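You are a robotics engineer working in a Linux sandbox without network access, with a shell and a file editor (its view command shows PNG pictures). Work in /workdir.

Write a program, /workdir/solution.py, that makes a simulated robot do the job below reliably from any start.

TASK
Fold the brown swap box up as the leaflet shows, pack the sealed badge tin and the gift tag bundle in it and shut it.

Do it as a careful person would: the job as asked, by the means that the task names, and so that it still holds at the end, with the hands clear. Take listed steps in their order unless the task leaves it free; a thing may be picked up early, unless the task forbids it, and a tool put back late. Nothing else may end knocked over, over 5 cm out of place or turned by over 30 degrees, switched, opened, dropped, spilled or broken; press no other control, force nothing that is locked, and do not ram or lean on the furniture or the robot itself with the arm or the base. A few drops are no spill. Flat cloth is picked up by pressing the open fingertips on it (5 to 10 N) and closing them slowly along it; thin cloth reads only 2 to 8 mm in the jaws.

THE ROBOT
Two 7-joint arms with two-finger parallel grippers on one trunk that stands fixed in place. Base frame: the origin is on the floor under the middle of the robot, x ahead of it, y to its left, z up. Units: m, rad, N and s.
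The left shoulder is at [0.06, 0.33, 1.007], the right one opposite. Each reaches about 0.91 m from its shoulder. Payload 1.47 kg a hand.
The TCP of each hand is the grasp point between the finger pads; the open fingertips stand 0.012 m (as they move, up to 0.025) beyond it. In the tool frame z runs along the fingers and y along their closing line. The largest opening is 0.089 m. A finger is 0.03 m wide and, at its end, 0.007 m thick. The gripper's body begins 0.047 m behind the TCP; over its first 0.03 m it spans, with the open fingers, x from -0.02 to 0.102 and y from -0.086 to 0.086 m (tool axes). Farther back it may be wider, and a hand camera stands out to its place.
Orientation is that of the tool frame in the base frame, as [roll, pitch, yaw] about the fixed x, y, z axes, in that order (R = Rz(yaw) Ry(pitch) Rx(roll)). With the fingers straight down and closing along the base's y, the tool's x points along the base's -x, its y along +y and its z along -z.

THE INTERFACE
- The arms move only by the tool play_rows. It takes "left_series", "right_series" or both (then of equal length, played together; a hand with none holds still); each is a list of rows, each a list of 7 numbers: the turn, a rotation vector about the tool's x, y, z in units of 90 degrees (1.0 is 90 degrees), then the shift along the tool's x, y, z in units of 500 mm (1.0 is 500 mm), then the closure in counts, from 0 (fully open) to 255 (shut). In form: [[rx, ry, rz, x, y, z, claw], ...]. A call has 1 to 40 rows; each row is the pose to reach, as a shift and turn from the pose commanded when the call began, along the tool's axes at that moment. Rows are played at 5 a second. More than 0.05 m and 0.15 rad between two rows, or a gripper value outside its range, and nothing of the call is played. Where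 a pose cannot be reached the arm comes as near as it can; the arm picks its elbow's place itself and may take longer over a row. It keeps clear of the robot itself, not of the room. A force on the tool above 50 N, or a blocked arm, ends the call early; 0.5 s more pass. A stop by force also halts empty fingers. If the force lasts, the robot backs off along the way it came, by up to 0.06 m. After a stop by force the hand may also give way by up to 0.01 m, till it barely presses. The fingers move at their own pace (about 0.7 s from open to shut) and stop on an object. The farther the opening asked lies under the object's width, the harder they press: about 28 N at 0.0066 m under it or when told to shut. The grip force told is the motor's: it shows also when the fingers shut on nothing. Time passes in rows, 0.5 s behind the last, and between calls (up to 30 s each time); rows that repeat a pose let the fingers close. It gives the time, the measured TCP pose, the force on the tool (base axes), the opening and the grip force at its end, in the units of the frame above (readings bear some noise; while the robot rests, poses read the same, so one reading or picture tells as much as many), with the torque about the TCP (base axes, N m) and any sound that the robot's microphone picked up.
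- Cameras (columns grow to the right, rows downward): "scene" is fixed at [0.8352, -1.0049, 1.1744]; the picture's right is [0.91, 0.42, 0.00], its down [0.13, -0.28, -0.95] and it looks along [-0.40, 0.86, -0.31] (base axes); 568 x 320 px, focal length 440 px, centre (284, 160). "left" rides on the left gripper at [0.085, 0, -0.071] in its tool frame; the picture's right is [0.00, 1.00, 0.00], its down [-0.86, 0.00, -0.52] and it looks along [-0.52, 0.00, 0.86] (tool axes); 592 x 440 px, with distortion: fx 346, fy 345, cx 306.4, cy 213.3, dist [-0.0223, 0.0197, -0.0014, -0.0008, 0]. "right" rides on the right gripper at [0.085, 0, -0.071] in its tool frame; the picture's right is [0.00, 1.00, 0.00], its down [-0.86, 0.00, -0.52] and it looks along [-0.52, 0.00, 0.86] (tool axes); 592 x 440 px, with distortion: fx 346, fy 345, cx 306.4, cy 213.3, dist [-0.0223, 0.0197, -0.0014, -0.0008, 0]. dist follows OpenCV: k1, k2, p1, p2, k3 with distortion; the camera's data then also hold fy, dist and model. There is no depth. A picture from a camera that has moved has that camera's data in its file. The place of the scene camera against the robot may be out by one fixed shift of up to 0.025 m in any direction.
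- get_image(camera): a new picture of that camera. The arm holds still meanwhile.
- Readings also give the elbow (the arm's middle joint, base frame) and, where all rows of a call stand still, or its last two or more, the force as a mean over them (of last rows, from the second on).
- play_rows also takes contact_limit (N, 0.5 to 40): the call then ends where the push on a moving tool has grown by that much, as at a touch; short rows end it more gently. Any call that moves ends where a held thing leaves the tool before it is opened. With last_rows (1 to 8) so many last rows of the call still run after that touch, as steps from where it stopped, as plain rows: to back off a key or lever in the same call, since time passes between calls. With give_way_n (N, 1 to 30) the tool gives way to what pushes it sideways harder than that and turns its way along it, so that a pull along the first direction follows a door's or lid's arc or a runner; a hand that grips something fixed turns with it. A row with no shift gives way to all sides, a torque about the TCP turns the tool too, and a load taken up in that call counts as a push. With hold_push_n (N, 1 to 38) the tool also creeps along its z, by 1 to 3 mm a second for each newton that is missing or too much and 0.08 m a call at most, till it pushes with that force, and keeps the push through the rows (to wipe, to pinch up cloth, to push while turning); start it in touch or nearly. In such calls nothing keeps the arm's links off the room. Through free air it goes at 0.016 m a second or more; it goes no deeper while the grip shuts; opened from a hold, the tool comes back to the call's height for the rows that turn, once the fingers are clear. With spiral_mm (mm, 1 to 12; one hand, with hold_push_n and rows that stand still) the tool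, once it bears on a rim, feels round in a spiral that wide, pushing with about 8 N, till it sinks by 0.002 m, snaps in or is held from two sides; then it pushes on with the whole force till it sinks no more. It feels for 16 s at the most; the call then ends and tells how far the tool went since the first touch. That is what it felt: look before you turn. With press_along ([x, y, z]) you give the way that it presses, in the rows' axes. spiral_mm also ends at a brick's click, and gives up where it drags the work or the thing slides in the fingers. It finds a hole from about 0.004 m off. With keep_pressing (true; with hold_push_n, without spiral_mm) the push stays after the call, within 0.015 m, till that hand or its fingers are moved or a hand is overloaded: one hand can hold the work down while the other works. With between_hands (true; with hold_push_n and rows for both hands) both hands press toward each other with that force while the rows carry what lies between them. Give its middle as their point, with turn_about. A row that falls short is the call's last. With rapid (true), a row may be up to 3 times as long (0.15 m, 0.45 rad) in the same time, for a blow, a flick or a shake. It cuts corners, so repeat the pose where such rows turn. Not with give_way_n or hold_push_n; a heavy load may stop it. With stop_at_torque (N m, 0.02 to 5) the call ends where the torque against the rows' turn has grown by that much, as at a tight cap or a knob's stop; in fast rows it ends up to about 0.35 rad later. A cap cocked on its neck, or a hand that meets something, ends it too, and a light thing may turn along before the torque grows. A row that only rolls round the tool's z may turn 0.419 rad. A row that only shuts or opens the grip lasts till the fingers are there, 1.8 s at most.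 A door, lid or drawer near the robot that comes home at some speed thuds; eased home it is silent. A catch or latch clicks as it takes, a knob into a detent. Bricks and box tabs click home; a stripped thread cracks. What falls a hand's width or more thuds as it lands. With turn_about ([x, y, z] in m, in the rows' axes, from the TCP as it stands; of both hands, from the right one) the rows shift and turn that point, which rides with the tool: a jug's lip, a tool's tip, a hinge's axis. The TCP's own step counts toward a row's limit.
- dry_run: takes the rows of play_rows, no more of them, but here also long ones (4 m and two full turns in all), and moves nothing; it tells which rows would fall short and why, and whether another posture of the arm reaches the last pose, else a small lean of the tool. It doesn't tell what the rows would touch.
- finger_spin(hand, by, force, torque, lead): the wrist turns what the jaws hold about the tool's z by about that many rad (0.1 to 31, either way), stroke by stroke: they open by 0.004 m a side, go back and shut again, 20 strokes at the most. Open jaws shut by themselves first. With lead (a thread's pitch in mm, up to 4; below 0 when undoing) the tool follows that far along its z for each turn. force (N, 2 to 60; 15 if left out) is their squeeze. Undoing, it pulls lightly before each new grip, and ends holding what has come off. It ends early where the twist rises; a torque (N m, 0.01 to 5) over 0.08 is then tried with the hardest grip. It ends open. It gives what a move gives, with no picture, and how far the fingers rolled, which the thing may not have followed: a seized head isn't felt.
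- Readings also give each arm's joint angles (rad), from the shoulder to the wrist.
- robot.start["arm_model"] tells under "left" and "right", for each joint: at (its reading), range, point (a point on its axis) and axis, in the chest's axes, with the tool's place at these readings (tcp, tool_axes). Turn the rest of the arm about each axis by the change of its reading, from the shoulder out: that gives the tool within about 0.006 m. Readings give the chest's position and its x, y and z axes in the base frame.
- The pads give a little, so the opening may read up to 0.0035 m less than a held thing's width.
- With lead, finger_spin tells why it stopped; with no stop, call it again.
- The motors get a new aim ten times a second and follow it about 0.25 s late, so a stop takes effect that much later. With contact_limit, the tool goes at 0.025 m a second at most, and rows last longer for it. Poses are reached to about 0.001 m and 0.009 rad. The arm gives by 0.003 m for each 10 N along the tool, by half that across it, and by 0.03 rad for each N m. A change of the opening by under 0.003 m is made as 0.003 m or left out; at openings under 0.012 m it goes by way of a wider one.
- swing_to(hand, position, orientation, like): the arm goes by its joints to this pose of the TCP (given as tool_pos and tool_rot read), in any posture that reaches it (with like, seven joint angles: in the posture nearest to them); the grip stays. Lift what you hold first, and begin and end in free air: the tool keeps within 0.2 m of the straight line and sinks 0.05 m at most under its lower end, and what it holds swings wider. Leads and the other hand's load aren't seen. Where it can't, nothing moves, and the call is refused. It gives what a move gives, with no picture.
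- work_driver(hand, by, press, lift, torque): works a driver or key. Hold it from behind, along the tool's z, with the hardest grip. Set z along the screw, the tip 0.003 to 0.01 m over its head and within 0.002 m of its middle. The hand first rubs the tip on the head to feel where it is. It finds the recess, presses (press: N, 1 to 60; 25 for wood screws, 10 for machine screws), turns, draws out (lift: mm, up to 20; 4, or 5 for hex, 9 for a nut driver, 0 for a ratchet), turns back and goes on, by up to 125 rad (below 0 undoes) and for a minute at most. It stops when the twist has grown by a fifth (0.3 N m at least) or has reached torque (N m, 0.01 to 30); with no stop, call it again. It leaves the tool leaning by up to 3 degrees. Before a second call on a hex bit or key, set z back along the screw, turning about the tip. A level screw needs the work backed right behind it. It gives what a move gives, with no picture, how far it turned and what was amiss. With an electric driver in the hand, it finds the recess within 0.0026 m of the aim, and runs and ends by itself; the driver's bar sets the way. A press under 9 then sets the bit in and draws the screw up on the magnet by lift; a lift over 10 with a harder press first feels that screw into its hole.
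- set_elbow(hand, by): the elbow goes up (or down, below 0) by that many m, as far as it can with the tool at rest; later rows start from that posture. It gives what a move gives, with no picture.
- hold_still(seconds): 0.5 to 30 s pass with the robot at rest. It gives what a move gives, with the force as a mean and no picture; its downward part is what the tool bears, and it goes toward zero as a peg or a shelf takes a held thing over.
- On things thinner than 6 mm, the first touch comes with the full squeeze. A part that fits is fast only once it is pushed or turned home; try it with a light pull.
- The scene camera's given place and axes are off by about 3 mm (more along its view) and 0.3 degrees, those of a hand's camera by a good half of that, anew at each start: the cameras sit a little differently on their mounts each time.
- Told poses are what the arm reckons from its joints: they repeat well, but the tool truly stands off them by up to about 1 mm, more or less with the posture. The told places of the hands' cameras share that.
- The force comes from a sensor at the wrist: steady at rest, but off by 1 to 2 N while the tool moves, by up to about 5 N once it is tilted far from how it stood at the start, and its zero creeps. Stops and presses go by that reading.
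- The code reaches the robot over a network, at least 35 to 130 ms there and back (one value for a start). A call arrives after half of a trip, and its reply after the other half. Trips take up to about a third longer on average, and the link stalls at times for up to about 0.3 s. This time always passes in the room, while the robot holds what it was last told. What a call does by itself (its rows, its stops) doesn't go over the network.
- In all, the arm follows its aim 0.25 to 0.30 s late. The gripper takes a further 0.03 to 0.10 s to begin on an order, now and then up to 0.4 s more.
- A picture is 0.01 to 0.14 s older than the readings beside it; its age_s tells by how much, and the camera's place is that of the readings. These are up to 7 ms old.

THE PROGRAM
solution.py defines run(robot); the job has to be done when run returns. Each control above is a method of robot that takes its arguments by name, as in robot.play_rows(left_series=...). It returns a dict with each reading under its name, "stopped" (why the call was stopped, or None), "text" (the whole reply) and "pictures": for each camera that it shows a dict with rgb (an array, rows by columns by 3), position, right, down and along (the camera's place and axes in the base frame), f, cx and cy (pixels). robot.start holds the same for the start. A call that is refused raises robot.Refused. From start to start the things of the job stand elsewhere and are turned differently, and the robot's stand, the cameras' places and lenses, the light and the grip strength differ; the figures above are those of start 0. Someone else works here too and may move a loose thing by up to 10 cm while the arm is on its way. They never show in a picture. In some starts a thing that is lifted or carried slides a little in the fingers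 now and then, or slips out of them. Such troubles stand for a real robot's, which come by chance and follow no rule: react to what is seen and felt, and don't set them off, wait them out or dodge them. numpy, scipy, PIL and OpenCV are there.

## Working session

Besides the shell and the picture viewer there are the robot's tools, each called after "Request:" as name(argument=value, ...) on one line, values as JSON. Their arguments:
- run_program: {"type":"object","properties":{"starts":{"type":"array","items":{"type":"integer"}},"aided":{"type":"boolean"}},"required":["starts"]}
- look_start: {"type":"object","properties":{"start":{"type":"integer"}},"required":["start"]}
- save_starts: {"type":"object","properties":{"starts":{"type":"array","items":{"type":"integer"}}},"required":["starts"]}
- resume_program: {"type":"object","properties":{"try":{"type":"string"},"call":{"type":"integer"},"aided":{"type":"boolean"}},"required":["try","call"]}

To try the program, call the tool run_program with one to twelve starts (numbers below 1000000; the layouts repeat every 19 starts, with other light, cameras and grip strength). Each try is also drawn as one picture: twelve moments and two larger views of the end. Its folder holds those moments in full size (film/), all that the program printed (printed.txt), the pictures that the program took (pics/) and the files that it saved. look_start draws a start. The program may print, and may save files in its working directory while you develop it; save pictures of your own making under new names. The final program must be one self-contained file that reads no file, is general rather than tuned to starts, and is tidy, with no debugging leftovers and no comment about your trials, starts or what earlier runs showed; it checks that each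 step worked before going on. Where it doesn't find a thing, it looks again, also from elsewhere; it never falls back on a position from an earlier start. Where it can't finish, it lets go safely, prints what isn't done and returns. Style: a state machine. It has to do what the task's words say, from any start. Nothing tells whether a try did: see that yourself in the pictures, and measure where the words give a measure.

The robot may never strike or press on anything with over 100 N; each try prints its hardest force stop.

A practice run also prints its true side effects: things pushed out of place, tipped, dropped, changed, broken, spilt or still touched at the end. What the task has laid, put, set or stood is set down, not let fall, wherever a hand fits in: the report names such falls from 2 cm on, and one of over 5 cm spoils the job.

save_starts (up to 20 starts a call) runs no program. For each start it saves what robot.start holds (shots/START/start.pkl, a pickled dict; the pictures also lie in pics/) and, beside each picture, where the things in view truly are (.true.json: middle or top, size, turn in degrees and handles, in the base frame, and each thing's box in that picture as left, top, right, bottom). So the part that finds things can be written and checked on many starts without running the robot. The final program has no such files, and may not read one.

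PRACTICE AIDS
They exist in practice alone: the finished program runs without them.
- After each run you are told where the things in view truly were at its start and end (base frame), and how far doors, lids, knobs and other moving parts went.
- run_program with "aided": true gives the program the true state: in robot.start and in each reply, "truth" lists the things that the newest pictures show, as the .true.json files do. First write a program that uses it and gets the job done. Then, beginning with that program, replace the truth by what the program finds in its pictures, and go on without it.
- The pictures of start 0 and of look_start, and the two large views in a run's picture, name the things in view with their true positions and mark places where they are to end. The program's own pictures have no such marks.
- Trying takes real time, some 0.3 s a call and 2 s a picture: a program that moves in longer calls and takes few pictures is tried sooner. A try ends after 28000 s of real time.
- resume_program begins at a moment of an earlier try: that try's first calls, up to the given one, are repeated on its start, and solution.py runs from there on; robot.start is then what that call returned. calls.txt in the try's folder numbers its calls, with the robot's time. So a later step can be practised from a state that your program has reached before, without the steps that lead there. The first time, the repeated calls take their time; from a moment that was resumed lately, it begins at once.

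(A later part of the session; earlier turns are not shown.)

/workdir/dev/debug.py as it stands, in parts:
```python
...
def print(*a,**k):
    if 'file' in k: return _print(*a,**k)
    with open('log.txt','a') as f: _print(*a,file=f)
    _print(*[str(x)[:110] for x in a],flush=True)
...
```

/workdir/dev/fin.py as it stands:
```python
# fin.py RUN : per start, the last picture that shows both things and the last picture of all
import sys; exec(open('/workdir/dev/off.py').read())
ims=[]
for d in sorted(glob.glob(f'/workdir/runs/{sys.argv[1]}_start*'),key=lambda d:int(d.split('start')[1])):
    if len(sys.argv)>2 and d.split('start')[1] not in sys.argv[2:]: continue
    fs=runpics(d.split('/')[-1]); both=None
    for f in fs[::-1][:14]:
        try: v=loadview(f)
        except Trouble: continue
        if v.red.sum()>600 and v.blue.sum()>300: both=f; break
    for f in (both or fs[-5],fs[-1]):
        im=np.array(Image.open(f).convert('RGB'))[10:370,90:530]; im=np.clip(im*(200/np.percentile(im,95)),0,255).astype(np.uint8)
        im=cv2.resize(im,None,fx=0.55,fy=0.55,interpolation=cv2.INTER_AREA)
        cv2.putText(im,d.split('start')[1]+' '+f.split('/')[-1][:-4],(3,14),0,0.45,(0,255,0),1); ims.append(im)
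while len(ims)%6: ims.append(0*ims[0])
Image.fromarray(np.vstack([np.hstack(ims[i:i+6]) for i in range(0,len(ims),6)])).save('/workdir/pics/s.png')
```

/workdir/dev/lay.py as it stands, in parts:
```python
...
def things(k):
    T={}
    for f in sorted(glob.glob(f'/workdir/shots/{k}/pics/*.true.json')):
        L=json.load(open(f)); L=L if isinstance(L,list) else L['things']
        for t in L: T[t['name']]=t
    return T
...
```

Request:
run_program(starts=[66,67,68,69,70,71,72,73,74,78], aided=false)

```text
start 66: the program ran to its end; ended at 1751 s after 805 calls; force stops 0; side effects: none; picture: runs/097_start66/film.png
truly, at the start (base frame, m): brown swap box middle [0.412, -0.348, 0.736], turned -119.0 degrees; sealed badge tin middle [0.675, -0.509, 0.746], turned 61.0 degrees; brown swap box inside top [0.413, -0.349, 0.738], turned -119.0 degrees; gift tag bundle middle [0.469, -0.156, 0.743], turned -70.0 degrees; brown swap box right side middle [0.364, -0.434, 0.736], turned to 0.0 degrees (shut 90.0, open 0.0); brown swap box right front ear middle [0.276, -0.386, 0.737], turned to 0.0 degrees (shut 90.0, open 0.0); brown swap box front wall middle [0.325, -0.301, 0.736], turned to -0.0 degrees (shut 90.0, open 0.0); brown swap box right back ear middle [0.45, -0.481, 0.736], turned to 0.0 degrees (shut 90.0, open 0.0); brown swap box wall top middle [0.304, -0.289, 0.736], turned to -0.0 degrees (shut 90.0, open 0.0); brown swap box inner wall middle [0.282, -0.277, 0.736], turned to -0.0 degrees (shut 90.0, open 0.0); brown swap box back wall middle [0.498, -0.395, 0.736], turned to -0.0 degrees (shut 90.0, open 0.0); felt pen middle [0.544, -0.616, 0.86], turned -90.0 degrees; brown swap box left side middle [0.459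, -0.262, 0.736], turned to 0.0 degrees (shut 90.0, open 0.0); tape measure case middle [0.28, -0.121, 0.771], turned -75.0 degrees; brown swap box left front ear middle [0.371, -0.214, 0.736], turned to -0.0 degrees (shut 90.0, open 0.0); brown swap box right lid wing middle [0.539, -0.519, 0.737], turned to -0.0 degrees (shut 90.0, open 0.0)
truly, at the end (base frame, m): brown swap box inside top [0.496, -0.128, 0.738], turned 145.0 degrees; felt pen middle [0.535, -0.668, 0.86], turned -90.0 degrees; felt pen middle [0.544, -0.616, 0.86], turned -90.0 degrees; black caddy cup middle [0.537, -0.753, 0.827], turned -90.0 degrees; black caddy cup middle [0.565, -0.647, 0.827], turned -90.0 degrees; felt pen middle [0.587, -0.677, 0.86], turned -90.0 degrees; felt pen middle [0.596, -0.626, 0.86], turned -90.0 degrees
truly, parts that move: brown swap box right side turns from 90 (shut) to 0 (open) degrees: 0 at the start, 0 to 145.6 on the way, 89.7 at the end; brown swap box right front ear turns from 90 (shut) to 0 (open) degrees: 0 at the start, -24.6 to 91 on the way, 89.5 at the end; brown swap box front wall turns from 90 (shut) to 0 (open) degrees: -0 at the start, -0.1 to 90.7 on the way, 89.3 at the end; brown swap box right back ear turns from 90 (shut) to 0 (open) degrees: 0 at the start, -24.5 to 94.7 on the way, 89.5 at the end; brown swap box wall top turns from 90 (shut) to 0 (open) degrees: -0 at the start, -0.1 to 86.8 on the way, 85.1 at the end; brown swap box inner wall turns from 90 (shut) to 0 (open) degrees: -0 at the start, -0 to 134.7 on the way, 94 at the end; brown swap box back wall turns from 90 (shut) to 0 (open) degrees: -0 at the start, -1.3 to 90.6 on the way, 88.7 at the end; brown swap box left side turns from 90 (shut) to 0 (open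) degrees: 0 at the start, 0 to 139.3 on the way, 89.4 at the end
Trying to fold the left side up: stopped in row 13 (right hand): the held thing left the tool; the commanded pose is now the measured one
Trying to fold the right side up: swing_to was refused: it found no way there; nothing moved
The box is folded, packed and shut.

start 67: the program ran to its end; ended at 1318 s after 600 calls; force stops 0; side effects: none; picture: runs/097_start67/film.png
truly, at the start (base frame, m): brown swap box middle [0.553, 0.015, 0.736], turned -22.0 degrees; sealed badge tin middle [0.817, 0.031, 0.743], turned -119.0 degrees; brown swap box inside top [0.554, 0.016, 0.738], turned -22.0 degrees; gift tag bundle middle [0.451, 0.208, 0.743], turned -78.0 degrees; brown swap box left lid wing middle [0.544, 0.228, 0.736], turned to 0.0 degrees (shut 90.0, open 0.0); brown swap box inner wall middle [0.498, -0.122, 0.736], turned to 0.0 degrees (shut 90.0, open 0.0); brown swap box left back ear middle [0.499, 0.142, 0.736], turned to 0.0 degrees (shut 90.0, open 0.0); brown swap box wall top middle [0.507, -0.099, 0.736], turned to 0.0 degrees (shut 90.0, open 0.0); brown swap box front wall middle [0.517, -0.076, 0.736], turned to -0.0 degrees (shut 90.0, open 0.0); brown swap box left front ear middle [0.425, -0.042, 0.736], turned to -0.0 degrees (shut 90.0, open 0.0); brown swap box lid middle [0.625, 0.192, 0.736], turned to 0.0 degrees (shut 90.0, open 0.0); tape measure case middle [0.319, 0.007, 0.771], turned -30.0 degrees; brown swap box back wall middle [0.59, 0.106, 0.736], turned to -0.0 degrees (shut 90.0, open 0.0); brown swap box lid flap middle [0.658, 0.274, 0.736], turned to 0.0 degrees (shut 90.0, open 0.0); brown swap box right front ear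 middle [0.607, -0.115, 0.736], turned to -0.0 degrees (shut 90.0, open 0.0); brown swap box left side middle [0.462, 0.051, 0.736], turned to 0.0 degrees (shut 90.0, open 0.0)
truly, at the end (base frame, m): brown swap box middle [0.544, 0.04, 0.736], turned 28.0 degrees; brown swap box inside top [0.544, 0.041, 0.738], turned 28.0 degrees
truly, parts that move: brown swap box left lid wing turns from 90 (shut) to 0 (open) degrees: 0 at the start, 0 to 172 on the way, 93.6 at the end; brown swap box inner wall turns from 90 (shut) to 0 (open) degrees: 0 at the start, 0 to 114.6 on the way, 91.3 at the end; brown swap box left back ear turns from 90 (shut) to 0 (open) degrees: 0 at the start, -22.7 to 96.5 on the way, 89.4 at the end; brown swap box wall top turns from 90 (shut) to 0 (open) degrees: 0 at the start, -0.5 to 87.7 on the way, 87.7 at the end; brown swap box front wall turns from 90 (shut) to 0 (open) degrees: -0 at the start, -0.1 to 90.8 on the way, 89.3 at the end; brown swap box left front ear turns from 90 (shut) to 0 (open) degrees: -0 at the start, -22.7 to 91 on the way, 89.5 at the end; brown swap box lid turns from 90 (shut) to 0 (open) degrees: 0 at the start, -0.5 to 93.6 on the way, 93.6 at the end; brown swap box back wall turns from 90 (shut) to 0 (open) degrees: -0 at the start, -1.3 to 90.6 on the way, 87.9 at the end
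The box is folded, packed and shut.

start 68: the program ran to its end; ended at 1363 s after 644 calls; force stops 0; side effects: none; picture: runs/097_start68/film.png
truly, at the start (base frame, m): brown swap box middle [0.553, -0.003, 0.737], turned -34.0 degrees; sealed badge tin middle [0.75, -0.041, 0.743], turned -16.0 degrees; brown swap box inside top [0.554, -0.002, 0.738], turned -34.0 degrees; gift tag bundle middle [0.578, 0.24, 0.746], turned 163.0 degrees; brown swap box inner wall middle [0.47, -0.125, 0.737], turned to -0.0 degrees (shut 90.0, open 0.0); brown swap box wall top middle [0.484, -0.105, 0.737], turned to -0.0 degrees (shut 90.0, open 0.0); brown swap box front wall middle [0.498, -0.084, 0.737], turned to -0.0 degrees (shut 90.0, open 0.0); brown swap box right front ear middle [0.577, -0.141, 0.736], turned to 0.0 degrees (shut 90.0, open 0.0); brown swap box left front ear middle [0.416, -0.031, 0.737], turned to -0.0 degrees (shut 90.0, open 0.0); brown swap box right side middle [0.634, -0.059, 0.736], turned to 0.0 degrees (shut 90.0, open 0.0); tape measure case middle [0.319, 0.007, 0.771], turned -30.0 degrees; brown swap box left side middle [0.472, 0.052, 0.737], turned to -0.0 degrees (shut 90.0, open 0.0); brown swap box left lid wing middle [0.59, 0.207, 0.736], turned to -0.0 degrees (shut 90.0, open 0.0); brown swap box left back ear middle [0.528, 0.133, 0.737], turned to 0.0 degrees (shut 90.0, open 0.0); brown swap box back wall middle [0.609, 0.078, 0.737], turned to -0.0 degrees (shut 90.0, open 0.0); brown swap box right back ear middle [0.689, 0.022, 0.736], turned to 0.0 degrees (shut 90.0, open 0.0)
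truly, at the end (base frame, m): brown swap box inside top [0.591, -0.035, 0.738], turned 14.0 degrees
truly, parts that move: brown swap box inner wall turns from 90 (shut) to 0 (open) degrees: -0 at the start, -0 to 105.3 on the way, 89.2 at the end; brown swap box wall top turns from 90 (shut) to 0 (open) degrees: -0 at the start, -0.2 to 89.9 on the way, 89.9 at the end; brown swap box front wall turns from 90 (shut) to 0 (open) degrees: -0 at the start, -0.1 to 90.7 on the way, 89.3 at the end; brown swap box right front ear turns from 90 (shut) to 0 (open) degrees: 0 at the start, -8.4 to 90.9 on the way, 89.5 at the end; brown swap box left front ear turns from 90 (shut) to 0 (open) degrees: -0 at the start, -14.8 to 90.9 on the way, 89.5 at the end; brown swap box right side turns from 90 (shut) to 0 (open) degrees: 0 at the start, 0 to 139.3 on the way, 89.2 at the end; brown swap box left side turns from 90 (shut) to 0 (open) degrees: -0 at the start, -0 to 142.3 on the way, 89.2 at the end; brown swap box left lid wing turns from 90 (shut) to 0 (open) degrees: -0 at the start, -0 to 164.7 on the way, 89.4 at the end
The box is folded, packed and shut.

start 69: the program ran to its end; ended at 1337 s after 615 calls; force stops 0; side effects: none; picture: runs/097_start69/film.png
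truly, at the start (base frame, m): brown swap box middle [0.512, 0.021, 0.736], turned -29.0 degrees; sealed badge tin middle [0.753, 0.08, 0.743], turned 176.0 degrees; brown swap box inside top [0.513, 0.022, 0.738], turned -29.0 degrees; gift tag bundle middle [0.495, 0.32, 0.743], turned -7.0 degrees; brown swap box left front ear middle [0.378, -0.019, 0.736], turned to -0.0 degrees (shut 90.0, open 0.0); brown swap box inner wall middle [0.44, -0.108, 0.736], turned to 0.0 degrees (shut 90.0, open 0.0); brown swap box wall top middle [0.452, -0.087, 0.736], turned to 0.0 degrees (shut 90.0, open 0.0); brown swap box front wall middle [0.464, -0.065, 0.736], turned to -0.0 degrees (shut 90.0, open 0.0); tape measure case middle [0.319, 0.077, 0.771], turned -30.0 degrees; brown swap box left side middle [0.426, 0.068, 0.736], turned to 0.0 degrees (shut 90.0, open 0.0); brown swap box right front ear middle [0.549, -0.115, 0.736], turned to -0.0 degrees (shut 90.0, open 0.0); brown swap box left back ear middle [0.474, 0.154, 0.736], turned to 0.0 degrees (shut 90.0, open 0.0); brown swap box left lid wing middle [0.529, 0.233, 0.736], turned to 0.0 degrees (shut 90.0, open 0.0); brown swap box right side middle [0.598, -0.027, 0.736], turned to 0.0 degrees (shut 90.0, open 0.0); brown swap box back wall middle [0.56, 0.107, 0.736], turned to -0.0 degrees (shut 90.0, open 0.0); brown swap box lid middle [0.605, 0.188, 0.736], turned to 0.0 degrees (shut 90.0, open 0.0)
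truly, at the end (base frame, m): brown swap box inside top [0.559, 0.132, 0.738], turned 21.0 degrees
truly, parts that move: brown swap box left front ear turns from 90 (shut) to 0 (open) degrees: -0 at the start, -16.6 to 90.9 on the way, 89.5 at the end; brown swap box inner wall turns from 90 (shut) to 0 (open) degrees: 0 at the start, 0 to 128.5 on the way, 94.6 at the end; brown swap box wall top turns from 90 (shut) to 0 (open) degrees: 0 at the start, -0.2 to 86.2 on the way, 84.4 at the end; brown swap box front wall turns from 90 (shut) to 0 (open) degrees: -0 at the start, -0.1 to 90.7 on the way, 89.3 at the end; brown swap box left side turns from 90 (shut) to 0 (open) degrees: 0 at the start, 0 to 142.8 on the way, 89.4 at the end; brown swap box right front ear turns from 90 (shut) to 0 (open) degrees: -0 at the start, -7.5 to 90.9 on the way, 89.5 at the end; brown swap box left back ear turns from 90 (shut) to 0 (open) degrees: 0 at the start, -16.6 to 98.1 on the way, 89.3 at the end; brown swap box left lid wing turns from 90 (shut) to 0 (open) degrees: 0 at the start, -0.2 to 168.6 on the way, 91.8 at the end
The box is folded, packed and shut.

start 70: the program ran to its end; ended at 1296 s after 616 calls; force stops 0; side effects: none; picture: runs/097_start70/film.png
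truly, at the start (base frame, m): brown swap box middle [0.641, 0.016, 0.737], turned 176.0 degrees; sealed badge tin middle [0.694, 0.259, 0.743], turned 95.0 degrees; brown swap box inside top [0.64, 0.014, 0.738], turned 176.0 degrees; gift tag bundle middle [0.509, 0.197, 0.743], turned 151.0 degrees; brown swap box right front ear middle [0.551, 0.123, 0.737], turned to -0.0 degrees (shut 90.0, open 0.0); tape measure case middle [0.389, 0.007, 0.771], turned -30.0 degrees; brown swap box inner wall middle [0.652, 0.163, 0.737], turned to 0.0 degrees (shut 90.0, open 0.0); brown swap box wall top middle [0.65, 0.138, 0.737], turned to -0.0 degrees (shut 90.0, open 0.0); brown swap box front wall middle [0.648, 0.114, 0.737], turned to -0.2 degrees (shut 90.0, open 0.0); brown swap box right side middle [0.543, 0.023, 0.737], turned to -0.0 degrees (shut 90.0, open 0.0)
truly, at the end (base frame, m): brown swap box middle [0.595, -0.002, 0.736], turned -178.0 degrees; brown swap box inside top [0.595, -0.004, 0.738], turned -178.0 degrees
truly, parts that move: brown swap box right front ear turns from 90 (shut) to 0 (open) degrees: -0 at the start, -24 to 90.9 on the way, 89.5 at the end; brown swap box inner wall turns from 90 (shut) to 0 (open) degrees: 0 at the start, 0 to 136.3 on the way, 94.9 at the end; brown swap box wall top turns from 90 (shut) to 0 (open) degrees: -0 at the start, -0.9 to 86.1 on the way, 84.1 at the end; brown swap box front wall turns from 90 (shut) to 0 (open) degrees: -0.2 at the start, -0.2 to 90.7 on the way, 89.3 at the end; brown swap box right side turns from 90 (shut) to 0 (open) degrees: -0 at the start, -0 to 145.4 on the way, 89.5 at the end; brown swap box left front ear turns from 90 (shut) to 0 (open) degrees: -0 at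 the start, -6.2 to 90.9 on the way, 89.5 at the end; brown swap box left side turns from 90 (shut) to 0 (open) degrees: -0 at the start, -0 to 138.1 on the way, 89.5 at the end; brown swap box right back ear turns from 90 (shut) to 0 (open) degrees: 0 at the start, -24 to 90.6 on the way, 89.4 at the end
The box is folded, packed and shut.

start 71: the program ran to its end; ended at 1303 s after 612 calls; force stops 0; side effects: none; picture: runs/097_start71/film.png
truly, at the start (base frame, m): brown swap box middle [0.633, 0.0, 0.737], turned 178.0 degrees; sealed badge tin middle [0.812, -0.084, 0.743], turned 93.0 degrees; brown swap box inside top [0.633, -0.002, 0.738], turned 178.0 degrees; gift tag bundle middle [0.508, 0.161, 0.743], turned 152.0 degrees; tape measure case middle [0.354, -0.099, 0.771], turned -30.0 degrees; brown swap box right front ear middle [0.539, 0.103, 0.737], turned to -0.0 degrees (shut 90.0, open 0.0); brown swap box right side middle [0.535, 0.003, 0.737], turned to -0.0 degrees (shut 90.0, open 0.0); brown swap box inner wall middle [0.638, 0.147, 0.737], turned to 0.0 degrees (shut 90.0, open 0.0); brown swap box wall top middle [0.637, 0.123, 0.737], turned to -0.0 degrees (shut 90.0, open 0.0); brown swap box front wall middle [0.637, 0.098, 0.737], turned to -0.2 degrees (shut 90.0, open 0.0); brown swap box right back ear middle [0.533, -0.095, 0.737], turned to 0.0 degrees (shut 90.0, open 0.0); brown swap box right lid wing middle [0.539, -0.191, 0.737], turned to 0.0 degrees (shut 90.0, open 0.0); brown swap box back wall middle [0.63, -0.098, 0.737], turned to 0.0 degrees (shut 90.0, open 0.0); brown swap box lid middle [0.627, -0.191, 0.737], turned to 0.0 degrees (shut 90.0, open 0.0); brown swap box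 left front ear middle [0.735, 0.097, 0.737], turned to -0.0 degrees (shut 90.0, open 0.0); brown swap box lid flap middle [0.625, -0.28, 0.737], turned to 0.1 degrees (shut 90.0, open 0.0)
truly, at the end (base frame, m): brown swap box inside top [0.611, 0.112, 0.738], turned 175.0 degrees
truly, parts that move: brown swap box right front ear turns from 90 (shut) to 0 (open) degrees: -0 at the start, -19.9 to 90.8 on the way, 89.5 at the end; brown swap box right side turns from 90 (shut) to 0 (open) degrees: -0 at the start, -0 to 143.8 on the way, 89.3 at the end; brown swap box inner wall turns from 90 (shut) to 0 (open) degrees: 0 at the start, 0 to 134.6 on the way, 94.9 at the end; brown swap box wall top turns from 90 (shut) to 0 (open) degrees: -0 at the start, -0.6 to 86 on the way, 84.1 at the end; brown swap box front wall turns from 90 (shut) to 0 (open) degrees: -0.2 at the start, -0.2 to 90.8 on the way, 89.3 at the end; brown swap box right back ear turns from 90 (shut) to 0 (open) degrees: 0 at the start, -19.9 to 94.1 on the way, 89.4 at the end; brown swap box right lid wing turns from 90 (shut) to 0 (open) degrees: 0 at the start, 0 to 172 on the way, 94.8 at the end; brown swap box back wall turns from 90 (shut) to 0 (open) degrees: 0 at the start, -1.4 to 90.6 on the way, 88 at the end
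The box is folded, packed and shut.

start 72: the program ran to its end; ended at 1295 s after 604 calls; force stops 0; side effects: none; picture: runs/097_start72/film.png
truly, at the start (base frame, m): brown swap box middle [0.533, -0.06, 0.736], turned -35.0 degrees; sealed badge tin middle [0.76, -0.134, 0.743], turned -151.0 degrees; brown swap box inside top [0.534, -0.059, 0.738], turned -35.0 degrees; gift tag bundle middle [0.398, 0.138, 0.743], turned -39.0 degrees; brown swap box inner wall middle [0.449, -0.181, 0.736], turned to 0.0 degrees (shut 90.0, open 0.0); brown swap box wall top middle [0.463, -0.161, 0.736], turned to 0.0 degrees (shut 90.0, open 0.0); brown swap box front wall middle [0.477, -0.141, 0.736], turned to -0.0 degrees (shut 90.0, open 0.0); brown swap box left front ear middle [0.396, -0.086, 0.736], turned to -0.0 degrees (shut 90.0, open 0.0); brown swap box right front ear middle [0.556, -0.198, 0.736], turned to -0.0 degrees (shut 90.0, open 0.0); tape measure case middle [0.319, 0.007, 0.771], turned -30.0 degrees; brown swap box left side middle [0.453, -0.004, 0.736], turned to 0.0 degrees (shut 90.0, open 0.0); brown swap box right side middle [0.614, -0.116, 0.736], turned to 0.0 degrees (shut 90.0, open 0.0); brown swap box left back ear middle [0.509, 0.076, 0.736], turned to 0.0 degrees (shut 90.0, open 0.0); brown swap box left lid wing middle [0.572, 0.15, 0.736], turned to 0.0 degrees (shut 90.0, open 0.0); brown swap box back wall middle [0.59, 0.021, 0.736], turned to -0.0 degrees (shut 90.0, open 0.0); brown swap box lid middle [0.643, 0.097, 0.736], turned to 0.0 degrees (shut 90.0, open 0.0)
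truly, at the end (base frame, m): brown swap box middle [0.59, -0.005, 0.736], turned 28.0 degrees; brown swap box inside top [0.589, -0.003, 0.738], turned 28.0 degrees
truly, parts that move: brown swap box inner wall turns from 90 (shut) to 0 (open) degrees: 0 at the start, 0 to 122.1 on the way, 93.2 at the end; brown swap box wall top turns from 90 (shut) to 0 (open) degrees: 0 at the start, -0.2 to 87.6 on the way, 85.8 at the end; brown swap box front wall turns from 90 (shut) to 0 (open) degrees: -0 at the start, -0.1 to 90.7 on the way, 89.3 at the end; brown swap box left front ear turns from 90 (shut) to 0 (open) degrees: -0 at the start, -15.8 to 90.9 on the way, 89.5 at the end; brown swap box right front ear turns from 90 (shut) to 0 (open) degrees: -0 at the start, -8 to 90.9 on the way, 89.5 at the end; brown swap box left side turns from 90 (shut) to 0 (open) degrees: 0 at the start, 0 to 142.6 on the way, 89.1 at the end; brown swap box right side turns from 90 (shut) to 0 (open) degrees: 0 at the start, 0 to 138.9 on the way, 89.1 at the end; brown swap box left back ear turns from 90 (shut) to 0 (open) degrees: 0 at the start, -15.8 to 95.7 on the way, 89.4 at the end
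The box is folded, packed and shut.

start 73: the program ran to its end; ended at 1751 s after 783 calls; force stops 1, the hardest at 50 N; side effects: none; picture: runs/097_start73/film.png
truly, at the start (base frame, m): brown swap box middle [0.438, -0.283, 0.737], turned -169.0 degrees; sealed badge tin middle [0.686, -0.62, 0.743], turned 162.0 degrees; brown swap box inside top [0.438, -0.285, 0.738], turned -169.0 degrees; gift tag bundle middle [0.619, -0.182, 0.743], turned -92.0 degrees; brown swap box right back ear middle [0.36, -0.398, 0.737], turned to 0.0 degrees (shut 90.0, open 0.0); brown swap box right lid wing middle [0.388, -0.491, 0.737], turned to 0.0 degrees (shut 90.0, open 0.0); brown swap box back wall middle [0.456, -0.38, 0.737], turned to 0.0 degrees (shut 90.0, open 0.0); brown swap box lid middle [0.474, -0.471, 0.737], turned to 0.0 degrees (shut 90.0, open 0.0); brown swap box right side middle [0.341, -0.302, 0.737], turned to -0.0 degrees (shut 90.0, open 0.0); brown swap box lid flap middle [0.49, -0.558, 0.737], turned to 0.1 degrees (shut 90.0, open 0.0); tape measure case middle [0.28, -0.221, 0.771], turned -75.0 degrees; brown swap box left lid wing middle [0.561, -0.457, 0.737], turned to 0.0 degrees (shut 90.0, open 0.0); brown swap box left back ear middle [0.552, -0.361, 0.737], turned to 0.0 degrees (shut 90.0, open 0.0); brown swap box right front ear middle [0.323, -0.203, 0.737], turned to -0.0 degrees (shut 90.0, open 0.0); brown swap box left side middle [0.534, -0.265, 0.737], turned to -0.0 degrees (shut 90.0, open 0.0); brown swap box inner wall middle [0.41, -0.138, 0.737], turned to 0.0 degrees (shut 90.0, open 0.0)
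truly, at the end (base frame, m): brown swap box middle [0.501, -0.244, 0.736], turned 168.0 degrees; brown swap box inside top [0.5, -0.245, 0.738], turned 168.0 degrees; felt pen middle [0.544, -0.716, 0.86], turned -90.0 degrees; felt pen middle [0.535, -0.768, 0.86], turned -90.0 degrees; felt pen middle [0.596, -0.726, 0.86], turned -90.0 degrees; black caddy cup middle [0.565, -0.747, 0.827], turned -90.0 degrees; brown swap box right back ear middle [0.434, -0.304, 0.758], turned to 89.4 degrees (shut 90.0, open 0.0); felt pen middle [0.587, -0.777, 0.86], turned -90.0 degrees; brown swap box back wall middle [0.484, -0.319, 0.758], turned to 88.1 degrees (shut 90.0, open 0.0); tape measure case middle [0.28, -0.221, 0.771], turned -75.0 degrees
truly, parts that move: brown swap box right back ear turns from 90 (shut) to 0 (open) degrees: 0 at the start, -18.3 to 93.4 on the way, 89.4 at the end; brown swap box right lid wing turns from 90 (shut) to 0 (open) degrees: 0 at the start, 0 to 172 on the way, 94.3 at the end; brown swap box back wall turns from 90 (shut) to 0 (open) degrees: 0 at the start, -1.5 to 90.6 on the way, 88.1 at the end; brown swap box lid turns from 90 (shut) to 0 (open) degrees: 0 at the start, -0.6 to 94.6 on the way, 94.6 at the end; brown swap box right side turns from 90 (shut) to 0 (open) degrees: -0 at the start, -0 to 143.6 on the way, 89.5 at the end; brown swap box lid flap turns from 90 (shut) to 0 (open) degrees: 0.1 at the start, -1.2 to 97.2 on the way, 85.1 at the end; brown swap box left lid wing turns from 90 (shut) to 0 (open) degrees: 0 at the start, 0 to 172 on the way, 94.5 at the end; brown swap box left back ear turns from 90 (shut) to 0 (open) degrees: 0 at the start, -8.7 to 90.1 on the way, 89.4 at the end
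Trying to roll the inner wall in: stopped in row 3 (right hand): the force on the tool passed its limit at 50 N (the readings are from after the stop); the commanded pose is now the measured one
The box is folded, packed and shut.

start 74: the program ran to its end; ended at 1396 s after 660 calls; force stops 0; side effects: none; picture: runs/097_start74/film.png
truly, at the start (base frame, m): brown swap box middle [0.581, 0.003, 0.736], turned -32.0 degrees; sealed badge tin middle [0.861, 0.02, 0.743], turned -51.0 degrees; brown swap box inside top [0.582, 0.004, 0.738], turned -32.0 degrees; gift tag bundle middle [0.425, 0.154, 0.743], turned -167.0 degrees; brown swap box inner wall middle [0.502, -0.122, 0.736], turned to 0.0 degrees (shut 90.0, open 0.0); brown swap box wall top middle [0.515, -0.101, 0.736], turned to 0.0 degrees (shut 90.0, open 0.0); brown swap box left front ear middle [0.444, -0.029, 0.736], turned to -0.0 degrees (shut 90.0, open 0.0); brown swap box front wall middle [0.528, -0.08, 0.736], turned to -0.0 degrees (shut 90.0, open 0.0); tape measure case middle [0.319, 0.077, 0.771], turned -30.0 degrees; brown swap box right front ear middle [0.61, -0.134, 0.736], turned to -0.0 degrees (shut 90.0, open 0.0); brown swap box left side middle [0.498, 0.055, 0.736], turned to 0.0 degrees (shut 90.0, open 0.0); brown swap box left back ear middle [0.551, 0.138, 0.736], turned to 0.0 degrees (shut 90.0, open 0.0); brown swap box right side middle [0.664, -0.05, 0.736], turned to 0.0 degrees (shut 90.0, open 0.0); brown swap box left lid wing middle [0.61, 0.214, 0.736], turned to 0.0 degrees (shut 90.0, open 0.0); brown swap box back wall middle [0.634, 0.086, 0.736], turned to -0.0 degrees (shut 90.0, open 0.0); brown swap box lid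 middle [0.683, 0.164, 0.736], turned to 0.0 degrees (shut 90.0, open 0.0)
truly, at the end (base frame, m): brown swap box inside top [0.487, 0.058, 0.738], turned 6.0 degrees
truly, parts that move: brown swap box inner wall turns from 90 (shut) to 0 (open) degrees: 0 at the start, 0 to 128.8 on the way, 93.3 at the end; brown swap box wall top turns from 90 (shut) to 0 (open) degrees: 0 at the start, -0.7 to 87.3 on the way, 85.7 at the end; brown swap box left front ear turns from 90 (shut) to 0 (open) degrees: -0 at the start, -20 to 90.9 on the way, 89.5 at the end; brown swap box front wall turns from 90 (shut) to 0 (open) degrees: -0 at the start, -0.1 to 90.7 on the way, 89.3 at the end; brown swap box right front ear turns from 90 (shut) to 0 (open) degrees: -0 at the start, -7.4 to 90.9 on the way, 89.5 at the end; brown swap box left side turns from 90 (shut) to 0 (open) degrees: 0 at the start, 0 to 143.7 on the way, 89.5 at the end; brown swap box left back ear turns from 90 (shut) to 0 (open) degrees: 0 at the start, -19.9 to 93.9 on the way, 89.4 at the end; brown swap box right side turns from 90 (shut) to 0 (open) degrees: 0 at the start, 0 to 138.8 on the way, 89.5 at the end
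The box is folded, packed and shut.

start 78: the program ran to its end; ended at 1352 s after 634 calls; force stops 0; side effects: none; picture: runs/097_start78/film.png
truly, at the start (base frame, m): brown swap box middle [0.6, 0.011, 0.736], turned -30.0 degrees; sealed badge tin middle [0.878, -0.064, 0.743], turned 90.0 degrees; brown swap box inside top [0.601, 0.012, 0.738], turned -30.0 degrees; gift tag bundle middle [0.476, 0.162, 0.743], turned -24.0 degrees; brown swap box inner wall middle [0.526, -0.117, 0.736], turned to 0.0 degrees (shut 90.0, open 0.0); brown swap box wall top middle [0.538, -0.096, 0.736], turned to 0.0 degrees (shut 90.0, open 0.0); brown swap box front wall middle [0.551, -0.074, 0.736], turned to -0.0 degrees (shut 90.0, open 0.0); tape measure case middle [0.389, 0.007, 0.771], turned -30.0 degrees; brown swap box left back ear middle [0.564, 0.144, 0.736], turned to 0.0 degrees (shut 90.0, open 0.0); brown swap box left front ear middle [0.465, -0.027, 0.736], turned to -0.0 degrees (shut 90.0, open 0.0); brown swap box right front ear middle [0.635, -0.125, 0.736], turned to -0.0 degrees (shut 90.0, open 0.0); brown swap box left side middle [0.515, 0.06, 0.736], turned to 0.0 degrees (shut 90.0, open 0.0); brown swap box left lid wing middle [0.62, 0.223, 0.736], turned to 0.0 degrees (shut 90.0, open 0.0); brown swap box back wall middle [0.649, 0.096, 0.736], turned to -0.0 degrees (shut 90.0, open 0.0); brown swap box right side middle [0.685, -0.038, 0.736], turned to 0.0 degrees (shut 90.0, open 0.0); brown swap box lid middle [0.695, 0.177, 0.736], turned to 0.0 degrees (shut 90.0, open 0.0)
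truly, at the end (base frame, m): brown swap box inside top [0.563, 0.09, 0.738], turned 13.0 degrees
truly, parts that move: brown swap box inner wall turns from 90 (shut) to 0 (open) degrees: 0 at the start, 0 to 134.4 on the way, 94.5 at the end; brown swap box wall top turns from 90 (shut) to 0 (open) degrees: 0 at the start, -0.8 to 86.3 on the way, 84.5 at the end; brown swap box front wall turns from 90 (shut) to 0 (open) degrees: -0 at the start, -0.1 to 90.7 on the way, 89.3 at the end; brown swap box left back ear turns from 90 (shut) to 0 (open) degrees: 0 at the start, -18.7 to 92.2 on the way, 89.4 at the end; brown swap box left front ear turns from 90 (shut) to 0 (open) degrees: -0 at the start, -18.7 to 90.9 on the way, 89.5 at the end; brown swap box right front ear turns from 90 (shut) to 0 (open) degrees: -0 at the start, -8.5 to 90.9 on the way, 89.5 at the end; brown swap box left side turns from 90 (shut) to 0 (open) degrees: 0 at the start, 0 to 143.2 on the way, 89.4 at the end; brown swap box left lid wing turns from 90 (shut) to 0 (open) degrees: 0 at the start, 0 to 172 on the way, 93.6 at the end
The box is folded, packed and shut.
```

View /workdir/pics/s.png

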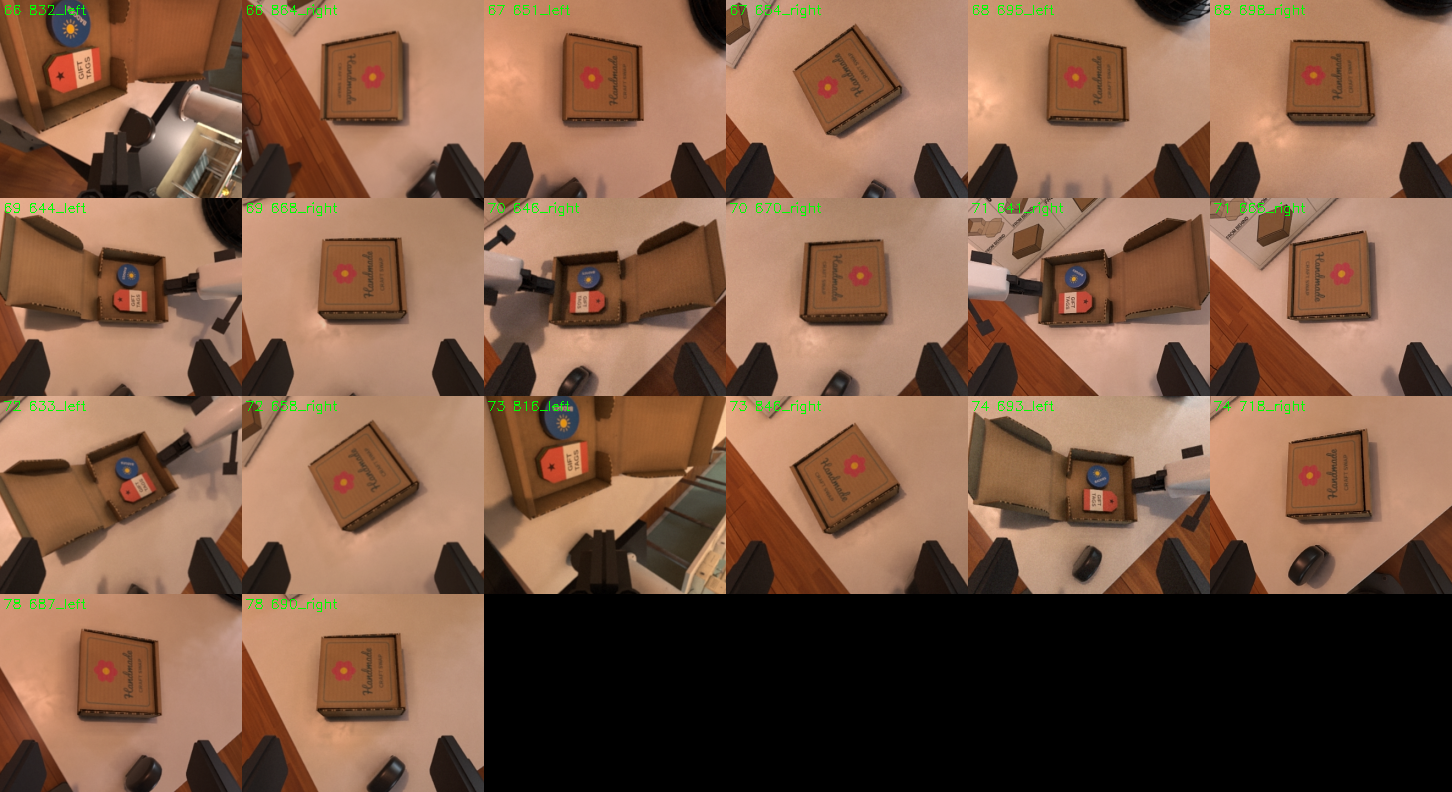

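```bash
cd /workdir/dev; sed -i 's/fs\[::-1\]\[:14\]/fs[::-1][2:14]/' fin.py; python3 fin.py 097 67 68 78; cp ../pics/s.png /tmp/top.png; python3 - <<'EOF'
from PIL import Image
import numpy as np, glob
top=np.array(Image.open('/tmp/top.png'))
fs=[f for f in sorted(glob.glob('/workdir/runs/097_start66/pics/*.png')) if '000_' not in f][6:12]
print([f.split('/')[-1] for f in fs])
row=np.hstack([np.array(Image.open(f).convert('RGB').resize((242,180))) for f in fs])
Image.fromarray(np.vstack([top,row])).save('/workdir/pics/s.png')
EOF
cat lay.py | head -20
```

```text
['026_left.png', '029_left.png', '034_left.png', '045_left.png', '049_right.png', '055_right.png']
import json,glob,numpy as np,cv2,pickle
def things(k):
    T={}
    for f in sorted(glob.glob(f'/workdir/shots/{k}/pics/*.true.json')):
        L=json.load(open(f)); L=L if isinstance(L,list) else L['things']
        for t in L: T[t['name']]=t
    return T
if __name__=='__main__':
  for k in range(19):
    T=things(k)
    print(k,*[f"{n[:9]} {T[n]['centre'][0]:.3f} {T[n]['centre'][1]:.3f} {T[n].get('yaw')} |" for n in T if 'swap box ' not in n and 'centre' in T[n]])
```

View /workdir/pics/s.png

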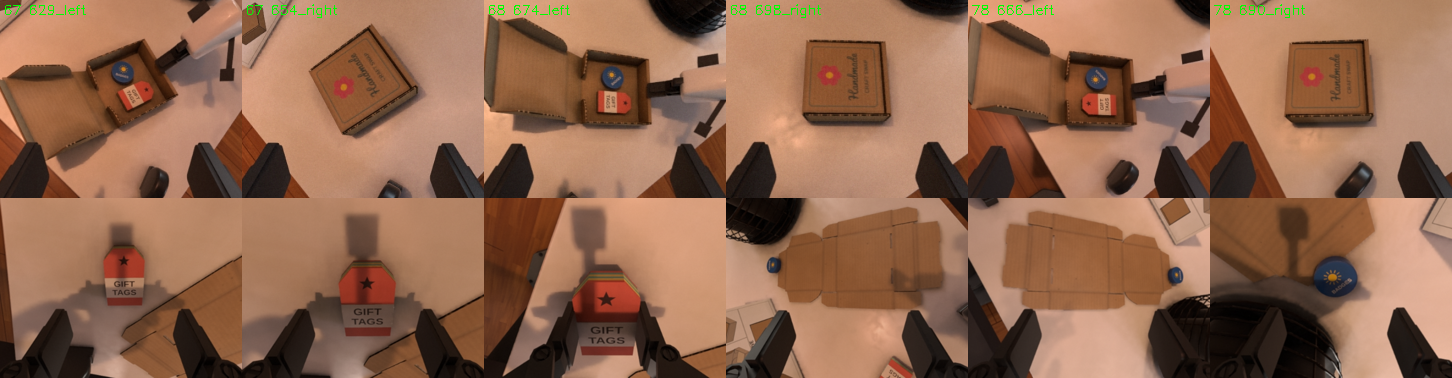

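```bash
cd /workdir/dev; python3 - <<'EOF'
from lay import *
for k in range(19):
    T=things(k)
    o=[]
    for n,s in (('brown swap box','box'),('sealed badge tin','tin'),('gift tag bundle','tags'),('tape measure case','tape'),('box leaflet','leaf'),('turning tool caddy basket','cad')):
        if n in T: o.append(f"{s} {T[n]['centre'][0]:.2f} {T[n]['centre'][1]:.2f} {T[n].get('yaw') or 0:.0f}")
    print(k,' | '.join(o))
EOF
ls -d ../runs/*/room.pkl | sed 's/.*runs.//;s/.room.pkl//' | tr '\n' ' ' | tail -c 700
```

```text
0 box 0.55 -0.07 -10 | tin 0.77 -0.24 100 | tags 0.59 0.21 131 | tape 0.35 -0.10 -30
1 box 0.55 0.04 -35 | tin 0.76 -0.05 149 | tags 0.57 0.30 -123 | tape 0.32 0.01 -30
2 box 0.60 0.01 -30 | tin 0.88 -0.07 90 | tags 0.48 0.16 -24 | tape 0.39 0.01 -30
3 box 0.56 0.09 -27 | tin 0.73 -0.00 113 | tags 0.50 0.28 62 | tape 0.35 0.04 -30
4 box 0.50 -0.25 116 | tin 0.47 -0.53 149 | tags 0.52 -0.06 17 | tape 0.28 -0.12 -75
5 box 0.61 0.16 -22 | tin 0.84 -0.06 157 | tags 0.64 0.34 30 | tape 0.39 0.08 -30
6 box 0.55 -0.17 -148 | tin 0.82 -0.13 -95 | tags 0.56 0.13 98 | tape 0.35 -0.10 -30 | leaf 0.81 0.23 -38
7 box 0.60 -0.12 -32 | tin 0.83 -0.06 -57 | tags 0.62 0.29 -26 | tape 0.32 0.01 -30
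8 box 0.53 0.10 -39 | tin 0.79 -0.11 87 | tags 0.62 0.25 -51 | tape 0.32 0.01 -30
9 box 0.41 -0.35 -119 | tin 0.68 -0.51 61 | tags 0.47 -0.16 -70
10 box 0.55 0.01 -22 | tin 0.82 0.03 -119 | tags 0.45 0.21 -78 | tape 0.32 0.01 -30
11 box 0.55 -0.00 -34 | tin 0.75 -0.04 -16 | tags 0.58 0.24 163 | tape 0.32 0.01 -30
12 box 0.51 0.02 -29 | tin 0.75 0.08 176 | tags 0.49 0.32 -7 | tape 0.32 0.08 -30
13 box 0.64 0.01 176 | tin 0.69 0.26 95 | tags 0.51 0.20 151 | tape 0.39 0.01 -30
14 box 0.63 0.00 178 | tin 0.81 -0.08 93 | tags 0.51 0.16 152 | tape 0.35 -0.10 -30
15 box 0.53 -0.06 -35 | tin 0.76 -0.13 -151 | tags 0.40 0.14 -39 | tape 0.32 0.01 -30
16 box 0.44 -0.28 -169 | tin 0.69 -0.62 162 | tags 0.62 -0.18 -92 | tape 0.28 -0.22 -75
17 box 0.58 0.00 -32 | tin 0.86 0.02 -51 | tags 0.42 0.15 -167 | tape 0.32 0.08 -30
18 box 0.54 0.01 -31 | tin 0.72 -0.08 -81 | tags 0.43 0.19 62 | tape 0.32 0.01 -30
start1 078_start11 078_start12 078_start14 078_start15 078_start18 078_start3 078_start5 078_start7 079_start19 079_start21 079_start26 079_start27 079_start29 079_start30 079_start32 079_start33 080_start19 081_start29 082_start29 083_start29 084_start37 084_start38 084_start39 084_start42 084_start44 084_start47 084_start54 084_start55 085_start37 085_start40 085_start41 085_start43 085_start45 085_start46 085_start47 085_start48 086_start40 087_start40 088_start37 089_start37 090_start23 090_start25 090_start28 090_start35 090_start36 090_start49 090_start50 090_start51 090_start52 090_start53 091_start35 094_start35 095_start25 095_start28 095_start35 095_start36 095_start40 095_start42 
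```

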